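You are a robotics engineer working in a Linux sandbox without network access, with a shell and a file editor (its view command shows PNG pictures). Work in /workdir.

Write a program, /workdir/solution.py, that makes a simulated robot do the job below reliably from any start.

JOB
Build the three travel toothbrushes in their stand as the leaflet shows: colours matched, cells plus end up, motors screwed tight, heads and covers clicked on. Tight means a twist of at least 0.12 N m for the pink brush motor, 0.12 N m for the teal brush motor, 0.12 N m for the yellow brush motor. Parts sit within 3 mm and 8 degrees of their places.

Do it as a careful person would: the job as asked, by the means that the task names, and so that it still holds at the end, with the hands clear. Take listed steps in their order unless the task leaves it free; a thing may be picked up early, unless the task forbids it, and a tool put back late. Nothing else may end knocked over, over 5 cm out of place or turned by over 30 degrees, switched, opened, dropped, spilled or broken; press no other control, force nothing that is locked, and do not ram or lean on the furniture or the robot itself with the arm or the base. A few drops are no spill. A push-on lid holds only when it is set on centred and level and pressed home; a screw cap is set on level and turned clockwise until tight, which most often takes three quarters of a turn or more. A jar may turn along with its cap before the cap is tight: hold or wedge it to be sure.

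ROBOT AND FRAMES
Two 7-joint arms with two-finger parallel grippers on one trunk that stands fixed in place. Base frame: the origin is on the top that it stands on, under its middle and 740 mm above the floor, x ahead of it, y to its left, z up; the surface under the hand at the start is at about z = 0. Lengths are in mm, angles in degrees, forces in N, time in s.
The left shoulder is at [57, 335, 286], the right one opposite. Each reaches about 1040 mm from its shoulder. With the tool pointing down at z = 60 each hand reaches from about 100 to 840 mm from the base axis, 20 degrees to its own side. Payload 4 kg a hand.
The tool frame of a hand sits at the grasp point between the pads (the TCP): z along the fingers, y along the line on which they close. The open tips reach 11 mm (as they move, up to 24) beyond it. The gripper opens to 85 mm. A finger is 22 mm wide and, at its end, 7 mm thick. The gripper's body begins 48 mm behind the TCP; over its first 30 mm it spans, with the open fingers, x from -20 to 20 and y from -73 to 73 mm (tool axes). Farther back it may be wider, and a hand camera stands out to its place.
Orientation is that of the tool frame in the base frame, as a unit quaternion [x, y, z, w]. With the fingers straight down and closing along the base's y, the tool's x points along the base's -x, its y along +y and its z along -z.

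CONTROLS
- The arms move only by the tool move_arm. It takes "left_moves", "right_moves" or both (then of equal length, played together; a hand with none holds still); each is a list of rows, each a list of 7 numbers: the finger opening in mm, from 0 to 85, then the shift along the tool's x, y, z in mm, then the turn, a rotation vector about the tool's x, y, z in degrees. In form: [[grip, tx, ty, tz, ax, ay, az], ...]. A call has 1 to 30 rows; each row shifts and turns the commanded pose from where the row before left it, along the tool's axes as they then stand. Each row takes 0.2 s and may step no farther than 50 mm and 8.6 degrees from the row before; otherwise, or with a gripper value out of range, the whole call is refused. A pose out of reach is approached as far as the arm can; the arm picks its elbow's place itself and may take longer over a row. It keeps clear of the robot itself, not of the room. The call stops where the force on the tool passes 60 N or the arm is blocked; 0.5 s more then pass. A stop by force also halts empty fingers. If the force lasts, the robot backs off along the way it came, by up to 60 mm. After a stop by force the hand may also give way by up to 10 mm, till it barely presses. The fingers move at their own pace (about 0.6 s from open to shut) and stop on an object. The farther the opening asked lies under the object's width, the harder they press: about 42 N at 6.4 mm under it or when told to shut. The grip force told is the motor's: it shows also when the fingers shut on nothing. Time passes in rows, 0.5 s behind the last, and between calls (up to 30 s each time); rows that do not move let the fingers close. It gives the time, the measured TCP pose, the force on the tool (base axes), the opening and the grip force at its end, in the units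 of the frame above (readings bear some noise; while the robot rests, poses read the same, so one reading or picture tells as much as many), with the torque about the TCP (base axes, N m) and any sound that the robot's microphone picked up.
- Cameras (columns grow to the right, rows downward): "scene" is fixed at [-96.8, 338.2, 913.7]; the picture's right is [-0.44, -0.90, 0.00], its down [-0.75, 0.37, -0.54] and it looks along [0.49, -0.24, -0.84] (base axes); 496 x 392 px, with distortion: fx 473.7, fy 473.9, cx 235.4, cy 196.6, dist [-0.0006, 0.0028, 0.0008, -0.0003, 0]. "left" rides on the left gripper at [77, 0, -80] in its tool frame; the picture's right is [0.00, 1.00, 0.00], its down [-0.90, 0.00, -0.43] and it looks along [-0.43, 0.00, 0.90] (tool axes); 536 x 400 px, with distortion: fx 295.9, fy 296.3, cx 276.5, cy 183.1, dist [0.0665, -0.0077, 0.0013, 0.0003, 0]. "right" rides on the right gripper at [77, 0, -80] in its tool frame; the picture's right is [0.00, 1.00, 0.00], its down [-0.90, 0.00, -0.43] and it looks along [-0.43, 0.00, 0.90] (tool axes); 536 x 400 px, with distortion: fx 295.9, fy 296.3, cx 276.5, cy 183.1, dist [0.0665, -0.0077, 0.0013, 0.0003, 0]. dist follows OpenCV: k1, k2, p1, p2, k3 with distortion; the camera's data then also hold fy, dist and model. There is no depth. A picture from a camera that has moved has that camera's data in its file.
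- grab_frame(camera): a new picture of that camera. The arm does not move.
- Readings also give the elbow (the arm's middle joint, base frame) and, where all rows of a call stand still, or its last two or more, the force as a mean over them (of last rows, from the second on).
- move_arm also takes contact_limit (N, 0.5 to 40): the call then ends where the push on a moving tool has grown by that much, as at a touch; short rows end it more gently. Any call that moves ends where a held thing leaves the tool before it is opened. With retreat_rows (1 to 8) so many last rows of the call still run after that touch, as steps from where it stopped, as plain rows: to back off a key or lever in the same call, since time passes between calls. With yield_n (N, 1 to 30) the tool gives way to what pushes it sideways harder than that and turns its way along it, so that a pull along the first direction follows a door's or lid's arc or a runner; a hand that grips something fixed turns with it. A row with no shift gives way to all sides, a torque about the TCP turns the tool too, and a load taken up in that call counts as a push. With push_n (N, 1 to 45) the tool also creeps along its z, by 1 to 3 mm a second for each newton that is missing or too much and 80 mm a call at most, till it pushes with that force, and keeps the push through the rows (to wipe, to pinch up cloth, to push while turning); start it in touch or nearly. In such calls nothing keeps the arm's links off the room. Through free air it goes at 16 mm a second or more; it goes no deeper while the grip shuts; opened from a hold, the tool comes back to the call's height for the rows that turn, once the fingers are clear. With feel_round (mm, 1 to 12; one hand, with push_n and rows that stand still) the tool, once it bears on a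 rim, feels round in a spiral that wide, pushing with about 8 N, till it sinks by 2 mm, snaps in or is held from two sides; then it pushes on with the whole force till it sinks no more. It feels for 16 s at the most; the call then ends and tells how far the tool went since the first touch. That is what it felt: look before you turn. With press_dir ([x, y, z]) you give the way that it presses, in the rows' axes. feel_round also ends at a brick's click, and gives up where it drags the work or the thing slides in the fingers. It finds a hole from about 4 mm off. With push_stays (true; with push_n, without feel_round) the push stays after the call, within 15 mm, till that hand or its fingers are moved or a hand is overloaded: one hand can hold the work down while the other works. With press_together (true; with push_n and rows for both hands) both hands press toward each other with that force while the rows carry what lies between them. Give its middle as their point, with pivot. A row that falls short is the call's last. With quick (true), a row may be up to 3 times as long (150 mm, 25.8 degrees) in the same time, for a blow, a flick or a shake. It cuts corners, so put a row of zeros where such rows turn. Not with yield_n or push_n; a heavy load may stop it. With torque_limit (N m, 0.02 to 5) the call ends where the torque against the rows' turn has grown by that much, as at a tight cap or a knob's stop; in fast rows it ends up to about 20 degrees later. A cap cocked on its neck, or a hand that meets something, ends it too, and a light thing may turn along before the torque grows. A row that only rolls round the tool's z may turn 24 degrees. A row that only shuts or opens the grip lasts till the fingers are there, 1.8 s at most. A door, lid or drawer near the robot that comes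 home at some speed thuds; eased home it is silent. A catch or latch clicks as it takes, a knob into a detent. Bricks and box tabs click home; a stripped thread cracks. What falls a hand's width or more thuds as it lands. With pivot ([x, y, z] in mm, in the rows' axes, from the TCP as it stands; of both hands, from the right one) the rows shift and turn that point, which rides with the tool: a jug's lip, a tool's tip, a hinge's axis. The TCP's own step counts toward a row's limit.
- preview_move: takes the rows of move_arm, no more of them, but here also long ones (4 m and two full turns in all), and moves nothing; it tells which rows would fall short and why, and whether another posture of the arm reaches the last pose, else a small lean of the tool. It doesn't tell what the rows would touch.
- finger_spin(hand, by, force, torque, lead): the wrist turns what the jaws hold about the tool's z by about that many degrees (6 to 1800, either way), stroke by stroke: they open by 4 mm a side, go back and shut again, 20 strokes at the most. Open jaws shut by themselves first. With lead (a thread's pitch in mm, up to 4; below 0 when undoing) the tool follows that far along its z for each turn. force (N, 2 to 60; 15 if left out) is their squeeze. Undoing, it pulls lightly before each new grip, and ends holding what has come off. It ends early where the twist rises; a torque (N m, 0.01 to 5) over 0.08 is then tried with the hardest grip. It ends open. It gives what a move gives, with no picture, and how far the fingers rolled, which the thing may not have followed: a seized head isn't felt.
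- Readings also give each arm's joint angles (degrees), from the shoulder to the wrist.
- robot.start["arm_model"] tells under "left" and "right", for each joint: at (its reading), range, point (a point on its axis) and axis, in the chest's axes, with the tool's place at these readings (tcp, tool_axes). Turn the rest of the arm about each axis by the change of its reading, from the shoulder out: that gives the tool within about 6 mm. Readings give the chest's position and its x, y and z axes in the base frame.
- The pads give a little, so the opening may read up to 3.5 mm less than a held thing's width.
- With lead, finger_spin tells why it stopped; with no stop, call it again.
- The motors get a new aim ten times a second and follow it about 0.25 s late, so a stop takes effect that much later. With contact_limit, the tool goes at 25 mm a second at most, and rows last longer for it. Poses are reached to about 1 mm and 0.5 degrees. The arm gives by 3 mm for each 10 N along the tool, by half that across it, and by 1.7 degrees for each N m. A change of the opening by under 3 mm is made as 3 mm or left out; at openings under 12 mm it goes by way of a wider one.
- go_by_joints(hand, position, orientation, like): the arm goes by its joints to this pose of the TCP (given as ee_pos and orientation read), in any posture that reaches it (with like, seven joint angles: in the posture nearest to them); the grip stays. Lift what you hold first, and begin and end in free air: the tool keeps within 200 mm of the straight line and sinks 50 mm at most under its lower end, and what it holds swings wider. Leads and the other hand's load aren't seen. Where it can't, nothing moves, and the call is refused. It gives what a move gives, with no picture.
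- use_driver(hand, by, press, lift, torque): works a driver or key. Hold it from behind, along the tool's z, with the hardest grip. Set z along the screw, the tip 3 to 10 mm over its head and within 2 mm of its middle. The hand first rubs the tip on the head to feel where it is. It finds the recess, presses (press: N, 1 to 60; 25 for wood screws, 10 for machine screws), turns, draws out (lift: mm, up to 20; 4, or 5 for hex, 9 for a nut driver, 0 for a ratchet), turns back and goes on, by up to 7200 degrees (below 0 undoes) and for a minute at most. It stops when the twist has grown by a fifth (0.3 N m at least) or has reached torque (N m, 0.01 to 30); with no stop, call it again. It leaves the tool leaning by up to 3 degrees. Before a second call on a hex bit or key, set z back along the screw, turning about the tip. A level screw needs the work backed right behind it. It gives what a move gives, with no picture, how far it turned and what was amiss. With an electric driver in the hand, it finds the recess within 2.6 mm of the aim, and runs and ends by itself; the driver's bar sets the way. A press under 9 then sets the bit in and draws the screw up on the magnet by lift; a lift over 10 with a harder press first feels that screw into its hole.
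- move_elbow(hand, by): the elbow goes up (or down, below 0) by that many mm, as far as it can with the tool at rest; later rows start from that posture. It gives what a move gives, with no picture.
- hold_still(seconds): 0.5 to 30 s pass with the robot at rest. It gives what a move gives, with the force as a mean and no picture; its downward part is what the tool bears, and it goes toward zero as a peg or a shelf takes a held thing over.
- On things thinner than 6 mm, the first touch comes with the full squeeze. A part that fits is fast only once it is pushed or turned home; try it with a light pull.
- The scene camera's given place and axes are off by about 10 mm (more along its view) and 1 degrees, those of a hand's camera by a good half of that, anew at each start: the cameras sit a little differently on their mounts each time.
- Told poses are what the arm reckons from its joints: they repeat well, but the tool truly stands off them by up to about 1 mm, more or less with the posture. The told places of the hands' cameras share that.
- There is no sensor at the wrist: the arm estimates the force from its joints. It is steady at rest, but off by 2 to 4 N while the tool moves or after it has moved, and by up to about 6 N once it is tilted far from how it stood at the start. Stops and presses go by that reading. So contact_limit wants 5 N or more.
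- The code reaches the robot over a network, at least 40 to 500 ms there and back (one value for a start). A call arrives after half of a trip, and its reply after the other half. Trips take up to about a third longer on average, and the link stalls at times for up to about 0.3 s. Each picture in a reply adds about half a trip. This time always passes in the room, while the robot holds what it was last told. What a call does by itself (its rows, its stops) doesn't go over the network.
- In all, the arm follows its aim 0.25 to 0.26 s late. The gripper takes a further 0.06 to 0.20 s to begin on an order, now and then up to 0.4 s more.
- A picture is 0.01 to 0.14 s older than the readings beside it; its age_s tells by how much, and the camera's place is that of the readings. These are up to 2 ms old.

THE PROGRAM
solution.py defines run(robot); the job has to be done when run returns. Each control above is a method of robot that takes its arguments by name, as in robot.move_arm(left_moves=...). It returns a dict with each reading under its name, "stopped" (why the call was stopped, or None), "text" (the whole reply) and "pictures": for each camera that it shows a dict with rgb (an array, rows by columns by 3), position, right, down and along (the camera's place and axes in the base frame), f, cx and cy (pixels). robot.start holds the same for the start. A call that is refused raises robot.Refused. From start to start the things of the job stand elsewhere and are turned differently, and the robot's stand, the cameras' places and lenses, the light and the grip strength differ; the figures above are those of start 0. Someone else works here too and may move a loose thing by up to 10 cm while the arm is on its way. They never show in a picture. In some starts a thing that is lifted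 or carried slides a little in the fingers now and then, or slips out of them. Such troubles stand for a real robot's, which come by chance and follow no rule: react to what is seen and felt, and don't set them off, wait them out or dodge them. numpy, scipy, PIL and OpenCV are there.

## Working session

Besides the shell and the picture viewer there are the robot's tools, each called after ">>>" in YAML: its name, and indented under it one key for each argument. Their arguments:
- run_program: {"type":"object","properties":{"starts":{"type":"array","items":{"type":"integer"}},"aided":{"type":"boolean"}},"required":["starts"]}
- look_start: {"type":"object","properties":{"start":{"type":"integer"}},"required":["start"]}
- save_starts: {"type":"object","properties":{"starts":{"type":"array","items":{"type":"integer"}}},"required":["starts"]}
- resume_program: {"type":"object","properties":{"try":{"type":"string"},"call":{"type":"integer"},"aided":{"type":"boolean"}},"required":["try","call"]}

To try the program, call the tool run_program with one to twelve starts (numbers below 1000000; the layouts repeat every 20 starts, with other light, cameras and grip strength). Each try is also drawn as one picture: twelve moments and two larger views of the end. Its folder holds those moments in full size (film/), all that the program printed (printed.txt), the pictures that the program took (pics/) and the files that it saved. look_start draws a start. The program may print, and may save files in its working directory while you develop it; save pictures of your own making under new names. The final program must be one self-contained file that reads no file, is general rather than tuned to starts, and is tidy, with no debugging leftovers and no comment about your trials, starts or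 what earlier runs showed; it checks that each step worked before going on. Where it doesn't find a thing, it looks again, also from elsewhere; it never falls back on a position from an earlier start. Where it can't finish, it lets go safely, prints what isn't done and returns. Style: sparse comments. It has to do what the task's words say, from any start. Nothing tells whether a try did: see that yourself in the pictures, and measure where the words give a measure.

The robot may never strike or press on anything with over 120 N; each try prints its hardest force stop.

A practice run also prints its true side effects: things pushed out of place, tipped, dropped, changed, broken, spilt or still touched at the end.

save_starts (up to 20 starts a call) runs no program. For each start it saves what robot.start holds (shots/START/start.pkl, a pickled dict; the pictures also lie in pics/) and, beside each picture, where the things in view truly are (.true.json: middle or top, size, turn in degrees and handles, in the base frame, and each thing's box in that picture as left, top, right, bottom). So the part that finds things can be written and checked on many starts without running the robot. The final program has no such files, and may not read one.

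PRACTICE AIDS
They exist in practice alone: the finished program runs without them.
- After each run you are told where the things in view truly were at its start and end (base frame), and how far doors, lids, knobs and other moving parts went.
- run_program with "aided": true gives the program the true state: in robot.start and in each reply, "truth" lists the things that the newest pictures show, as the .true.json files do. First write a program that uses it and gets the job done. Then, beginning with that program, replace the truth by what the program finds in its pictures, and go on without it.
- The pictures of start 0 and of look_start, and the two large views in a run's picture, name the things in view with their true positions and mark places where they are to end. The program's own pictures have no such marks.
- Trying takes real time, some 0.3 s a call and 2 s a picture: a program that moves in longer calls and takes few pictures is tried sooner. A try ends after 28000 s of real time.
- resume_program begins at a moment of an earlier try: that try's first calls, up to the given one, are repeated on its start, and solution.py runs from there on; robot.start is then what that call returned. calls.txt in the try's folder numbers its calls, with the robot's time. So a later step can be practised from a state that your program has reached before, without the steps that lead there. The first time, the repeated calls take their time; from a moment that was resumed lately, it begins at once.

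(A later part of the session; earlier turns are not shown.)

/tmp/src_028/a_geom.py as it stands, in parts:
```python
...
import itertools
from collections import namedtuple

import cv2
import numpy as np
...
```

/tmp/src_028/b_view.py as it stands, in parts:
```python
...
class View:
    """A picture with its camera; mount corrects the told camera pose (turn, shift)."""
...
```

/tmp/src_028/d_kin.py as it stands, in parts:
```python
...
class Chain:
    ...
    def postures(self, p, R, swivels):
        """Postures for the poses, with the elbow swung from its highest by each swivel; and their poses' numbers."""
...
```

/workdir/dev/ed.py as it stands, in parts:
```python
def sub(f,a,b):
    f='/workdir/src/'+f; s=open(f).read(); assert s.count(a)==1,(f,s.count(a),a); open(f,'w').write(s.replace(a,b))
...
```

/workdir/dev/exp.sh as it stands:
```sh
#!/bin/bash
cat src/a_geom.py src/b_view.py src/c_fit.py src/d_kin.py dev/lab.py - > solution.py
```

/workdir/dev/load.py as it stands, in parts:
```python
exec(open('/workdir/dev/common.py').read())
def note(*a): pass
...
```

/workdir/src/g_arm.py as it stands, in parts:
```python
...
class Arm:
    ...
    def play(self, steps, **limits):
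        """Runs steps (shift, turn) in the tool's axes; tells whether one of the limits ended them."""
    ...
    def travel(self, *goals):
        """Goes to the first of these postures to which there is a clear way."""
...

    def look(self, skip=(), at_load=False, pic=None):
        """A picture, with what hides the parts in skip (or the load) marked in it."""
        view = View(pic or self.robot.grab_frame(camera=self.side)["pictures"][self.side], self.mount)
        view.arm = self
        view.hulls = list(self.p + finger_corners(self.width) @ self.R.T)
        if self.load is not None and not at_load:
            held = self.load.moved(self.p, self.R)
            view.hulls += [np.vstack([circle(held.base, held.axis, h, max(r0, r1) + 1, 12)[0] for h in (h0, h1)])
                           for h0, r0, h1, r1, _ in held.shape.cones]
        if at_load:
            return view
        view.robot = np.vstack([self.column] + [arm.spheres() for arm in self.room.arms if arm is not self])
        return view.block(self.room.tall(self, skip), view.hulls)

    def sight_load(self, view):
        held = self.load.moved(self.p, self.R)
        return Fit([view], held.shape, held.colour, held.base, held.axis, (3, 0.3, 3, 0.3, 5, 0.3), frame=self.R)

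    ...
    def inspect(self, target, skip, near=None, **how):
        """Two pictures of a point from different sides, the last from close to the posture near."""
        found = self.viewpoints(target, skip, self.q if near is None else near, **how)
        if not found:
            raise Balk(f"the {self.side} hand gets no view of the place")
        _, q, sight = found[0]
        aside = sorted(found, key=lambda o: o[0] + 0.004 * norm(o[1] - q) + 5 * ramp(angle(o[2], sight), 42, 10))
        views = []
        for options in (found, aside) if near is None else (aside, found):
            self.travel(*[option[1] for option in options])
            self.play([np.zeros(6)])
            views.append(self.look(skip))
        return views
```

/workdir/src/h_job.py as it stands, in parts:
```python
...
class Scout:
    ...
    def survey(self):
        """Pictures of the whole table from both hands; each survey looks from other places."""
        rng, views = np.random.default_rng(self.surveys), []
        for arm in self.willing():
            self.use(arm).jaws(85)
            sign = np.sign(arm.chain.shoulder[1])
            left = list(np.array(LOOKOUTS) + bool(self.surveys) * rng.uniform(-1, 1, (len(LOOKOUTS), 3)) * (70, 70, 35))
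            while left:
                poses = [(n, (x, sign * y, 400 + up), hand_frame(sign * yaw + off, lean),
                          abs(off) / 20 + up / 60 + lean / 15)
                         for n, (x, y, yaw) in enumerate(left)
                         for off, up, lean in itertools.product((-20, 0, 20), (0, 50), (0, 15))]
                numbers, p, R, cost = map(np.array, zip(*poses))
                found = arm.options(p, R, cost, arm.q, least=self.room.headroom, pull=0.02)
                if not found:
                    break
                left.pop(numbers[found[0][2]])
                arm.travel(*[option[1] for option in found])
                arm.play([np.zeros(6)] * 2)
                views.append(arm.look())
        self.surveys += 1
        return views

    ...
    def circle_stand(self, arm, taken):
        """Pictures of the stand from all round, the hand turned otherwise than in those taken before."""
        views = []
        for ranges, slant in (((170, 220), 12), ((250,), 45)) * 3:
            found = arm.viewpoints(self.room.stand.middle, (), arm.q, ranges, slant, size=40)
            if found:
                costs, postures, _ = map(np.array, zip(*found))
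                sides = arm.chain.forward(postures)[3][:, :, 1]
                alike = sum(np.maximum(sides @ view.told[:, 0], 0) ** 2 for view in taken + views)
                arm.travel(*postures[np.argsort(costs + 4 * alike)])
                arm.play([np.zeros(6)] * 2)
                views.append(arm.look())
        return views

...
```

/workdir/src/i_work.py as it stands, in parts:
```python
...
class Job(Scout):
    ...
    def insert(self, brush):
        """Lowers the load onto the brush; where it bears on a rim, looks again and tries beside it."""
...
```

```bash
cd /workdir && cat > /tmp/e4.py <<'EOF'
import sys; sys.path.insert(0,'/workdir/dev')
from ed import *
sub('a_geom.py', '''from collections import namedtuple
''', '''from collections import namedtuple
from contextlib import suppress
''')
sub('g_arm.py', '''    def sight_load(self, view):''', '''    def look_from(self, postures, skip=()):
        self.travel(*postures)
        self.play([np.zeros(6)] * 2)
        return self.look(skip)

    def sight_load(self, view):''')
sub('g_arm.py', '''        views = []
        for options in (found, aside) if near is None else (aside, found):
            self.travel(*[option[1] for option in options])
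            self.play([np.zeros(6)])
            views.append(self.look(skip))
        return views''', '''        order = (found, aside) if near is None else (aside, found)
        return [self.look_from([option[1] for option in options], skip) for options in order]''')
sub('g_arm.py', '''    def look(self, skip=(), at_load=False, pic=None):''', '''    def look(self, skip=(), at_load=False):''')
sub('g_arm.py', '''View(pic or self.robot.grab_frame''', '''View(self.robot.grab_frame''')
sub('h_job.py', '''                arm.travel(*[option[1] for option in found])
                arm.play([np.zeros(6)] * 2)
                views.append(arm.look())''', '''                with suppress(Balk):
                    views.append(arm.look_from([option[1] for option in found]))''')
sub('h_job.py', '''                arm.travel(*postures[np.argsort(costs + 4 * alike)])
                arm.play([np.zeros(6)] * 2)
                views.append(arm.look())''', '''                with suppress(Balk):
                    views.append(arm.look_from(postures[np.argsort(costs + 4 * alike)]))''')
EOF
python3 /tmp/e4.py && grep -n "pic=" src/*.py dev/*.py | head; dev/final.sh; dev/build.sh ""
```

```text
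1951 lines; long: []
unused: []
```

>>> run_program:
  starts: [114,116,117,118,121,122,126,128,135]
  aided: true

```text
start 114: the program ran to its end; ended at 2686 s after 1322 calls; force stops 0; side effects: none; picture: runs/030_start114/film.png
truly, at the start (base frame, mm): stone toothbrush stand middle [436.0, 61.0, 12.0], turned -169.0 degrees; pink brush handle middle [769.0, 98.0, 29.0], turned -166.0 degrees; battery cell middle [601.0, 186.0, 25.0], turned -158.0 degrees; black seal ring middle [738.0, 36.0, 19.0], turned -176.0 degrees; teal brush handle middle [507.0, 170.0, 29.0], turned -65.0 degrees; battery cell middle [659.0, -38.0, 33.0], turned -1.0 degrees; black seal ring middle [680.0, 32.0, 19.0], turned -176.0 degrees; yellow brush handle middle [546.0, -25.0, 29.0], turned -95.0 degrees; battery cell middle [464.0, -45.0, 25.0], turned 173.0 degrees; black seal ring middle [623.0, 28.0, 19.0], turned -176.0 degrees; pink brush motor middle [310.0, -116.0, 13.0], turned -55.0 degrees; pink brush head middle [220.0, 23.0, 42.0], turned -177.0 degrees; pink brush cover middle [121.0, 170.0, 13.0], turned 147.0 degrees; teal brush motor middle [402.0, -45.0, 13.0], turned 158.0 degrees; teal brush head middle [162.0, 19.0, 42.0], turned -177.0 degrees; teal brush cover middle [48.0, -129.0, 13.0], turned -29.0 degrees
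truly, at the end (base frame, mm): stone toothbrush stand middle [438.0, 59.0, 12.0], turned -169.0 degrees; pink brush handle middle [507.0, 73.0, 33.0], turned -154.0 degrees; black seal ring middle [507.0, 74.0, 50.0], turned -149.0 degrees; teal brush handle middle [439.0, 59.0, 33.0], turned -62.0 degrees; black seal ring middle [369.0, 46.0, 50.0], turned -176.0 degrees; yellow brush handle middle [370.0, 46.0, 33.0], turned -94.0 degrees; black seal ring middle [438.0, 59.0, 50.0], turned -162.0 degrees; pink brush motor middle [507.0, 73.0, 83.0], turned -173.0 degrees; pink brush head middle [507.0, 73.0, 134.0], turned -131.0 degrees; pink brush cover middle [507.0, 73.0, 134.0], turned -75.0 degrees; teal brush motor middle [439.0, 59.0, 83.0], turned -123.0 degrees; teal brush head middle [438.0, 59.0, 134.0], turned -146.0 degrees; teal brush cover middle [439.0, 59.0, 134.0], turned 91.0 degrees; yellow brush motor middle [370.0, 46.0, 83.0], turned -81.0 degrees; yellow brush head middle [370.0, 46.0, 134.0], turned -136.0 degrees; yellow brush cover middle [370.0, 46.0, 134.0], turned -130.0 degrees
yellow brush, motor: the yellow motor isn't between the fingers
pink brush, motor: the part slipped out of the fingers
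DONE

start 116: the program ran to its end; ended at 2850 s after 1449 calls; force stops 0; side effects: none; picture: runs/030_start116/film.png
truly, at the start (base frame, mm): stone toothbrush stand middle [444.0, 59.0, 12.0], turned -180.0 degrees; pink brush handle middle [398.0, -50.0, 29.0], turned -172.0 degrees; battery cell middle [733.0, 126.0, 25.0], turned 21.0 degrees; black seal ring middle [638.0, -21.0, 19.0], turned -179.0 degrees; teal brush handle middle [606.0, -133.0, 29.0], turned 50.0 degrees; battery cell middle [455.0, 136.0, 25.0], turned -140.0 degrees; black seal ring middle [580.0, -22.0, 19.0], turned -179.0 degrees; yellow brush handle middle [312.0, -34.0, 29.0], turned 17.0 degrees; battery cell middle [265.0, 144.0, 25.0], turned -137.0 degrees; black seal ring middle [522.0, -23.0, 19.0], turned -179.0 degrees; pink brush motor middle [317.0, -114.0, 13.0], turned -38.0 degrees; pink brush head middle [162.0, -9.0, 42.0], turned -174.0 degrees; pink brush cover middle [221.0, 210.0, 13.0], turned 151.0 degrees; teal brush motor middle [71.0, 91.0, 13.0], turned -32.0 degrees; teal brush head middle [105.0, -15.0, 42.0], turned -174.0 degrees; teal brush cover middle [182.0, 106.0, 13.0], turned -99.0 degrees
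truly, at the end (base frame, mm): stone toothbrush stand middle [447.0, 58.0, 12.0], turned -180.0 degrees; pink brush handle middle [517.0, 58.0, 33.0], turned -156.0 degrees; black seal ring middle [518.0, 57.0, 50.0], turned -145.0 degrees; teal brush handle middle [448.0, 57.0, 33.0], turned 100.0 degrees; black seal ring middle [378.0, 57.0, 50.0], turned -159.0 degrees; yellow brush handle middle [378.0, 57.0, 33.0], turned 10.0 degrees; black seal ring middle [447.0, 57.0, 50.0], turned -157.0 degrees; pink brush motor middle [517.0, 58.0, 83.0], turned -35.0 degrees; pink brush head middle [517.0, 58.0, 134.0], turned -115.0 degrees; pink brush cover middle [517.0, 58.0, 134.0], turned 56.0 degrees; teal brush motor middle [448.0, 57.0, 83.0], turned 128.0 degrees; teal brush head middle [448.0, 57.0, 134.0], turned -128.0 degrees; teal brush cover middle [448.0, 57.0, 134.0], turned 90.0 degrees; yellow brush motor middle [378.0, 57.0, 83.0], turned -105.0 degrees; yellow brush head middle [378.0, 57.0, 134.0], turned -150.0 degrees; yellow brush cover middle [378.0, 57.0, 134.0], turned -87.0 degrees
yellow brush, cell: the cell isn't where it was
yellow brush, cell: the cell isn't where it was
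DONE

start 117: the program ran to its end; ended at 2284 s after 1297 calls; force stops 0; side effects: none; picture: runs/030_start117/film.png
truly, at the start (base frame, mm): stone toothbrush stand middle [396.0, -193.0, 12.0], turned 166.0 degrees; pink brush handle middle [278.0, 101.0, 29.0], turned -81.0 degrees; battery cell middle [48.0, -182.0, 25.0], turned 161.0 degrees; teal brush handle middle [279.0, 47.0, 29.0], turned -75.0 degrees; battery cell middle [134.0, -176.0, 25.0], turned 161.0 degrees; black seal ring middle [160.0, -79.0, 19.0], turned 0.0 degrees; yellow brush handle middle [50.0, 121.0, 29.0], turned -129.0 degrees; battery cell middle [313.0, -79.0, 25.0], turned 132.0 degrees; black seal ring middle [218.0, -79.0, 19.0], turned 0.0 degrees; pink brush motor middle [608.0, 135.0, 13.0], turned -76.0 degrees; pink brush head middle [674.0, 1.0, 42.0], turned -3.0 degrees; pink brush cover middle [819.0, -62.0, 13.0], turned 137.0 degrees; teal brush motor middle [470.0, 42.0, 13.0], turned -85.0 degrees; teal brush head middle [732.0, -2.0, 42.0], turned -3.0 degrees; teal brush cover middle [728.0, -186.0, 13.0], turned -160.0 degrees; yellow brush motor middle [364.0, -21.0, 13.0], turned 104.0 degrees
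truly, at the end (base frame, mm): stone toothbrush stand middle [398.0, -194.0, 12.0], turned 166.0 degrees; pink brush handle middle [466.0, -211.0, 33.0], turned -125.0 degrees; black seal ring middle [331.0, -178.0, 50.0], turned 47.0 degrees; teal brush handle middle [398.0, -194.0, 33.0], turned -89.0 degrees; black seal ring middle [466.0, -211.0, 50.0], turned -17.0 degrees; yellow brush handle middle [330.0, -178.0, 33.0], turned -109.0 degrees; black seal ring middle [399.0, -194.0, 50.0], turned 1.0 degrees; pink brush motor middle [466.0, -211.0, 83.0], turned 42.0 degrees; pink brush head middle [466.0, -211.0, 134.0], turned -34.0 degrees; pink brush cover middle [466.0, -211.0, 134.0], turned 39.0 degrees; teal brush motor middle [398.0, -194.0, 83.0], turned 53.0 degrees; teal brush head middle [398.0, -194.0, 134.0], turned -18.0 degrees; teal brush cover middle [398.0, -194.0, 134.0], turned 78.0 degrees; yellow brush motor middle [330.0, -178.0, 83.0], turned 179.0 degrees; yellow brush head middle [330.0, -178.0, 134.0], turned -106.0 degrees; yellow brush cover middle [330.0, -178.0, 134.0], turned 172.0 degrees
teal brush, motor: the teal motor isn't between the fingers
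yellow brush, head: the yellow head has slid in the fingers
DONE

start 118: the program ran to its end; ended at 2218 s after 1175 calls; force stops 0; side effects: none; picture: runs/030_start118/film.png
truly, at the start (base frame, mm): stone toothbrush stand middle [374.0, 126.0, 12.0], turned -5.0 degrees; pink brush handle middle [787.0, 109.0, 29.0], turned -98.0 degrees; battery cell middle [772.0, -105.0, 25.0], turned -116.0 degrees; black seal ring middle [718.0, 16.0, 19.0], turned 180.0 degrees; teal brush handle middle [525.0, -96.0, 29.0], turned -165.0 degrees; battery cell middle [688.0, -36.0, 33.0], turned 100.0 degrees; black seal ring middle [660.0, 16.0, 19.0], turned 180.0 degrees; yellow brush handle middle [536.0, -49.0, 29.0], turned -6.0 degrees; battery cell middle [436.0, -19.0, 25.0], turned 177.0 degrees; black seal ring middle [602.0, 16.0, 19.0], turned 180.0 degrees; pink brush motor middle [-26.0, 109.0, 13.0], turned 124.0 degrees; pink brush head middle [146.0, -44.0, 42.0], turned -178.0 degrees; pink brush cover middle [302.0, 7.0, 13.0], turned -49.0 degrees; teal brush motor middle [262.0, 274.0, 13.0], turned 85.0 degrees; teal brush head middle [88.0, -46.0, 42.0], turned -178.0 degrees; teal brush cover middle [345.0, -92.0, 13.0], turned -117.0 degrees
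truly, at the end (base frame, mm): stone toothbrush stand middle [376.0, 126.0, 12.0], turned -5.0 degrees; pink brush handle middle [306.0, 132.0, 33.0], turned 163.0 degrees; black seal ring middle [306.0, 132.0, 50.0], turned -175.0 degrees; teal brush handle middle [376.0, 125.0, 33.0], turned -82.0 degrees; black seal ring middle [447.0, 120.0, 50.0], turned -165.0 degrees; yellow brush handle middle [446.0, 119.0, 33.0], turned 12.0 degrees; black seal ring middle [377.0, 125.0, 50.0], turned -124.0 degrees; pink brush motor middle [306.0, 132.0, 83.0], turned -177.0 degrees; pink brush head middle [306.0, 132.0, 134.0], turned -174.0 degrees; pink brush cover middle [306.0, 132.0, 134.0], turned -131.0 degrees; teal brush motor middle [376.0, 125.0, 83.0], turned 52.0 degrees; teal brush head middle [376.0, 125.0, 134.0], turned -132.0 degrees; teal brush cover middle [376.0, 125.0, 134.0], turned -105.0 degrees; yellow brush motor middle [446.0, 119.0, 83.0], turned -94.0 degrees; yellow brush head middle [446.0, 119.0, 134.0], turned -88.0 degrees; yellow brush cover middle [446.0, 119.0, 134.0], turned -91.0 degrees
DONE

start 121: the program ran to its end; ended at 2132 s after 1234 calls; force stops 0; side effects: none; picture: runs/030_start121/film.png
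truly, at the start (base frame, mm): stone toothbrush stand middle [462.0, 67.0, 12.0], turned -85.0 degrees; pink brush handle middle [329.0, -94.0, 29.0], turned 26.0 degrees; battery cell middle [47.0, -159.0, 25.0], turned -18.0 degrees; black seal ring middle [110.0, -62.0, 19.0], turned -4.0 degrees; teal brush handle middle [276.0, 150.0, 29.0], turned -154.0 degrees; battery cell middle [215.0, -281.0, 25.0], turned 148.0 degrees; black seal ring middle [168.0, -65.0, 19.0], turned -4.0 degrees; yellow brush handle middle [235.0, -186.0, 29.0], turned 166.0 degrees; battery cell middle [411.0, -69.0, 25.0], turned 164.0 degrees; black seal ring middle [226.0, -69.0, 19.0], turned -4.0 degrees; pink brush motor middle [438.0, -191.0, 13.0], turned 171.0 degrees; pink brush head middle [640.0, -16.0, 42.0], turned 0.0 degrees; pink brush cover middle [701.0, 189.0, 13.0], turned -82.0 degrees; teal brush motor middle [763.0, -145.0, 13.0], turned 135.0 degrees; teal brush head middle [698.0, -16.0, 42.0], turned 0.0 degrees; teal brush cover middle [812.0, 44.0, 13.0], turned -82.0 degrees
truly, at the end (base frame, mm): stone toothbrush stand middle [465.0, 67.0, 12.0], turned -85.0 degrees; pink brush handle middle [459.0, 137.0, 33.0], turned 102.0 degrees; black seal ring middle [460.0, 137.0, 50.0], turned 73.0 degrees; teal brush handle middle [465.0, 67.0, 33.0], turned -177.0 degrees; black seal ring middle [472.0, -2.0, 50.0], turned 77.0 degrees; yellow brush handle middle [472.0, -2.0, 33.0], turned -159.0 degrees; black seal ring middle [465.0, 67.0, 50.0], turned 32.0 degrees; pink brush motor middle [459.0, 137.0, 83.0], turned 15.0 degrees; pink brush head middle [459.0, 137.0, 134.0], turned 0.0 degrees; pink brush cover middle [459.0, 137.0, 134.0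], turned 150.0 degrees; teal brush motor middle [465.0, 67.0, 83.0], turned -102.0 degrees; teal brush head middle [466.0, 67.0, 134.0], turned 16.0 degrees; teal brush cover middle [465.0, 67.0, 134.0], turned 146.0 degrees; yellow brush motor middle [472.0, -2.0, 83.0], turned -43.0 degrees; yellow brush head middle [472.0, -3.0, 134.0], turned 0.0 degrees; yellow brush cover middle [472.0, -2.0, 134.0], turned -54.0 degrees
DONE

start 122: the program ran to its end; ended at 2345 s after 1311 calls; force stops 0; side effects: none; picture: runs/030_start122/film.png
truly, at the start (base frame, mm): stone toothbrush stand middle [465.0, -144.0, 12.0], turned 174.0 degrees; pink brush handle middle [687.0, 301.0, 29.0], turned 157.0 degrees; battery cell middle [785.0, -126.0, 25.0], turned 173.0 degrees; black seal ring middle [668.0, 3.0, 19.0], turned -180.0 degrees; teal brush handle middle [464.0, 93.0, 29.0], turned 6.0 degrees; battery cell middle [545.0, 143.0, 25.0], turned -129.0 degrees; black seal ring middle [610.0, 3.0, 19.0], turned -180.0 degrees; yellow brush handle middle [745.0, -10.0, 29.0], turned -177.0 degrees; battery cell middle [433.0, -71.0, 25.0], turned 85.0 degrees; black seal ring middle [552.0, 2.0, 19.0], turned -180.0 degrees; pink brush motor middle [325.0, 98.0, 13.0], turned -135.0 degrees; pink brush head middle [151.0, 12.0, 42.0], turned -172.0 degrees; pink brush cover middle [320.0, -20.0, 13.0], turned -17.0 degrees; teal brush motor middle [258.0, 310.0, 13.0], turned 74.0 degrees; teal brush head middle [94.0, 4.0, 42.0], turned -172.0 degrees; teal brush cover middle [215.0, 221.0, 13.0], turned 150.0 degrees
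truly, at the end (base frame, mm): stone toothbrush stand middle [466.0, -144.0, 12.0], turned 175.0 degrees; pink brush handle middle [537.0, -150.0, 33.0], turned 119.0 degrees; black seal ring middle [397.0, -138.0, 50.0], turned 138.0 degrees; teal brush handle middle [467.0, -144.0, 33.0], turned 7.0 degrees; black seal ring middle [537.0, -150.0, 50.0], turned 153.0 degrees; yellow brush handle middle [397.0, -138.0, 33.0], turned 86.0 degrees; black seal ring middle [467.0, -143.0, 50.0], turned -178.0 degrees; pink brush motor middle [537.0, -150.0, 83.0], turned 79.0 degrees; pink brush head middle [537.0, -150.0, 135.0], turned -98.0 degrees; pink brush cover middle [537.0, -150.0, 134.0], turned 84.0 degrees; teal brush motor middle [467.0, -144.0, 83.0], turned 105.0 degrees; teal brush head middle [467.0, -144.0, 134.0], turned -110.0 degrees; teal brush cover middle [467.0, -144.0, 134.0], turned 79.0 degrees; yellow brush motor middle [397.0, -138.0, 83.0], turned -180.0 degrees; yellow brush head middle [397.0, -138.0, 134.0], turned -165.0 degrees; yellow brush cover middle [397.0, -138.0, 134.0], turned 180.0 degrees
teal brush, motor: the part slipped out of the fingers
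teal brush, motor: the teal motor isn't between the fingers
DONE

start 126: the program ran to its end; ended at 2208 s after 1226 calls; force stops 0; side effects: none; picture: runs/030_start126/film.png
truly, at the start (base frame, mm): stone toothbrush stand middle [420.0, 131.0, 12.0], turned 105.0 degrees; pink brush handle middle [659.0, -92.0, 29.0], turned 149.0 degrees; battery cell middle [630.0, 115.0, 25.0], turned 27.0 degrees; black seal ring middle [718.0, 16.0, 19.0], turned 180.0 degrees; teal brush handle middle [546.0, 114.0, 29.0], turned -156.0 degrees; battery cell middle [693.0, 94.0, 25.0], turned -172.0 degrees; black seal ring middle [660.0, 16.0, 19.0], turned 180.0 degrees; yellow brush handle middle [398.0, -95.0, 29.0], turned -60.0 degrees; battery cell middle [578.0, 221.0, 25.0], turned -141.0 degrees; black seal ring middle [602.0, 16.0, 19.0], turned 180.0 degrees; pink brush motor middle [269.0, 159.0, 13.0], turned 57.0 degrees; pink brush head middle [160.0, 16.0, 42.0], turned -180.0 degrees; pink brush cover middle [283.0, 275.0, 13.0], turned 170.0 degrees; teal brush motor middle [318.0, -99.0, 13.0], turned -5.0 degrees; teal brush head middle [102.0, 16.0, 42.0], turned -180.0 degrees; teal brush cover middle [309.0, -10.0, 13.0], turned -1.0 degrees
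truly, at the end (base frame, mm): stone toothbrush stand middle [422.0, 130.0, 12.0], turned 104.0 degrees; pink brush handle middle [440.0, 62.0, 33.0], turned -161.0 degrees; black seal ring middle [406.0, 199.0, 50.0], turned 154.0 degrees; teal brush handle middle [423.0, 131.0, 33.0], turned -142.0 degrees; yellow brush handle middle [405.0, 198.0, 33.0], turned 6.0 degrees; pink brush motor middle [440.0, 62.0, 83.0], turned -102.0 degrees; pink brush head middle [440.0, 62.0, 134.0], turned 177.0 degrees; pink brush cover middle [440.0, 62.0, 134.0], turned -175.0 degrees; teal brush motor middle [423.0, 131.0, 83.0], turned -93.0 degrees; teal brush head middle [423.0, 131.0, 134.0], turned -140.0 degrees; teal brush cover middle [423.0, 131.0, 134.0], turned -165.0 degrees; yellow brush motor middle [405.0, 198.0, 83.0], turned 111.0 degrees; yellow brush head middle [405.0, 198.0, 134.0], turned -154.0 degrees; yellow brush cover middle [405.0, 198.0, 134.0], turned 150.0 degrees
DONE

start 128: the program ran to its end; ended at 2586 s after 1419 calls; force stops 0; side effects: none; picture: runs/030_start128/film.png
truly, at the start (base frame, mm): stone toothbrush stand middle [262.0, 203.0, 12.0], turned -96.0 degrees; pink brush handle middle [150.0, 396.0, 29.0], turned 122.0 degrees; black seal ring middle [271.0, 525.0, 19.0], turned -65.0 degrees; teal brush handle middle [183.0, 258.0, 29.0], turned -122.0 degrees; battery cell middle [208.0, 394.0, 25.0], turned 61.0 degrees; black seal ring middle [296.0, 473.0, 19.0], turned -65.0 degrees; yellow brush handle middle [386.0, 277.0, 29.0], turned 146.0 degrees; battery cell middle [161.0, 354.0, 25.0], turned 12.0 degrees; black seal ring middle [320.0, 421.0, 19.0], turned -65.0 degrees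; pink brush motor middle [158.0, 176.0, 13.0], turned 147.0 degrees; pink brush head middle [220.0, -84.0, 42.0], turned -86.0 degrees; pink brush cover middle [8.0, 155.0, 13.0], turned -116.0 degrees; teal brush motor middle [381.0, 94.0, 13.0], turned 78.0 degrees; teal brush head middle [224.0, -142.0, 42.0], turned -86.0 degrees; teal brush cover middle [137.0, 58.0, 13.0], turned 85.0 degrees; yellow brush motor middle [544.0, -20.0, 13.0], turned -89.0 degrees
truly, at the end (base frame, mm): stone toothbrush stand middle [264.0, 207.0, 12.0], turned -97.0 degrees; pink brush handle middle [272.0, 276.0, 33.0], turned 81.0 degrees; black seal ring middle [272.0, 277.0, 50.0], turned -80.0 degrees; teal brush handle middle [263.0, 207.0, 33.0], turned -116.0 degrees; black seal ring middle [256.0, 137.0, 50.0], turned -88.0 degrees; yellow brush handle middle [256.0, 137.0, 33.0], turned 153.0 degrees; black seal ring middle [263.0, 207.0, 50.0], turned -30.0 degrees; pink brush motor middle [272.0, 276.0, 83.0], turned 88.0 degrees; pink brush head middle [272.0, 277.0, 134.0], turned 177.0 degrees; pink brush cover middle [272.0, 276.0, 134.0], turned 38.0 degrees; teal brush motor middle [263.0, 207.0, 83.0], turned 43.0 degrees; teal brush head middle [263.0, 207.0, 134.0], turned -25.0 degrees; teal brush cover middle [263.0, 207.0, 134.0], turned -21.0 degrees; yellow brush motor middle [256.0, 137.0, 83.0], turned -18.0 degrees; yellow brush head middle [255.0, 137.0, 134.0], turned -75.0 degrees; yellow brush cover middle [256.0, 137.0, 134.0], turned -8.0 degrees
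pink brush, handle: the part slipped out of the fingers
pink brush, motor: the part slipped out of the fingers
DONE

start 135: the program ran to its end; ended at 2418 s after 1318 calls; force stops 0; side effects: none; picture: runs/030_start135/film.png
truly, at the start (base frame, mm): stone toothbrush stand middle [251.0, 229.0, 12.0], turned -15.0 degrees; pink brush handle middle [325.0, 125.0, 29.0], turned -177.0 degrees; battery cell middle [164.0, 544.0, 25.0], turned -11.0 degrees; black seal ring middle [425.0, 451.0, 19.0], turned -97.0 degrees; teal brush handle middle [189.0, 327.0, 29.0], turned 55.0 degrees; battery cell middle [458.0, 405.0, 33.0], turned 157.0 degrees; black seal ring middle [417.0, 393.0, 19.0], turned -97.0 degrees; yellow brush handle middle [360.0, 522.0, 29.0], turned -109.0 degrees; battery cell middle [278.0, 93.0, 25.0], turned -86.0 degrees; black seal ring middle [410.0, 336.0, 19.0], turned -97.0 degrees; pink brush motor middle [385.0, 38.0, 13.0], turned 114.0 degrees; pink brush head middle [254.0, -127.0, 42.0], turned -92.0 degrees; pink brush cover middle [116.0, 41.0, 13.0], turned 169.0 degrees; teal brush motor middle [162.0, -147.0, 13.0], turned 160.0 degrees; teal brush head middle [253.0, -185.0, 42.0], turned -92.0 degrees; teal brush cover middle [478.0, 176.0, 13.0], turned 61.0 degrees
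truly, at the end (base frame, mm): stone toothbrush stand middle [252.0, 231.0, 12.0], turned -15.0 degrees; pink brush handle middle [185.0, 249.0, 33.0], turned -143.0 degrees; black seal ring middle [185.0, 249.0, 50.0], turned -95.0 degrees; teal brush handle middle [253.0, 231.0, 33.0], turned 26.0 degrees; yellow brush handle middle [320.0, 213.0, 33.0], turned -112.0 degrees; black seal ring middle [253.0, 232.0, 50.0], turned -126.0 degrees; pink brush motor middle [185.0, 249.0, 83.0], turned -105.0 degrees; pink brush head middle [185.0, 249.0, 134.0], turned -12.0 degrees; pink brush cover middle [185.0, 249.0, 134.0], turned 108.0 degrees; teal brush motor middle [253.0, 231.0, 83.0], turned -92.0 degrees; teal brush head middle [253.0, 231.0, 134.0], turned -27.0 degrees; teal brush cover middle [253.0, 231.0, 134.0], turned -105.0 degrees; yellow brush motor middle [320.0, 213.0, 83.0], turned -28.0 degrees; yellow brush head middle [320.0, 212.0, 134.0], turned -44.0 degrees; yellow brush cover middle [320.0, 213.0, 134.0], turned -84.0 degrees
pink brush, cover: the pink cover isn't between the fingers
DONE
```

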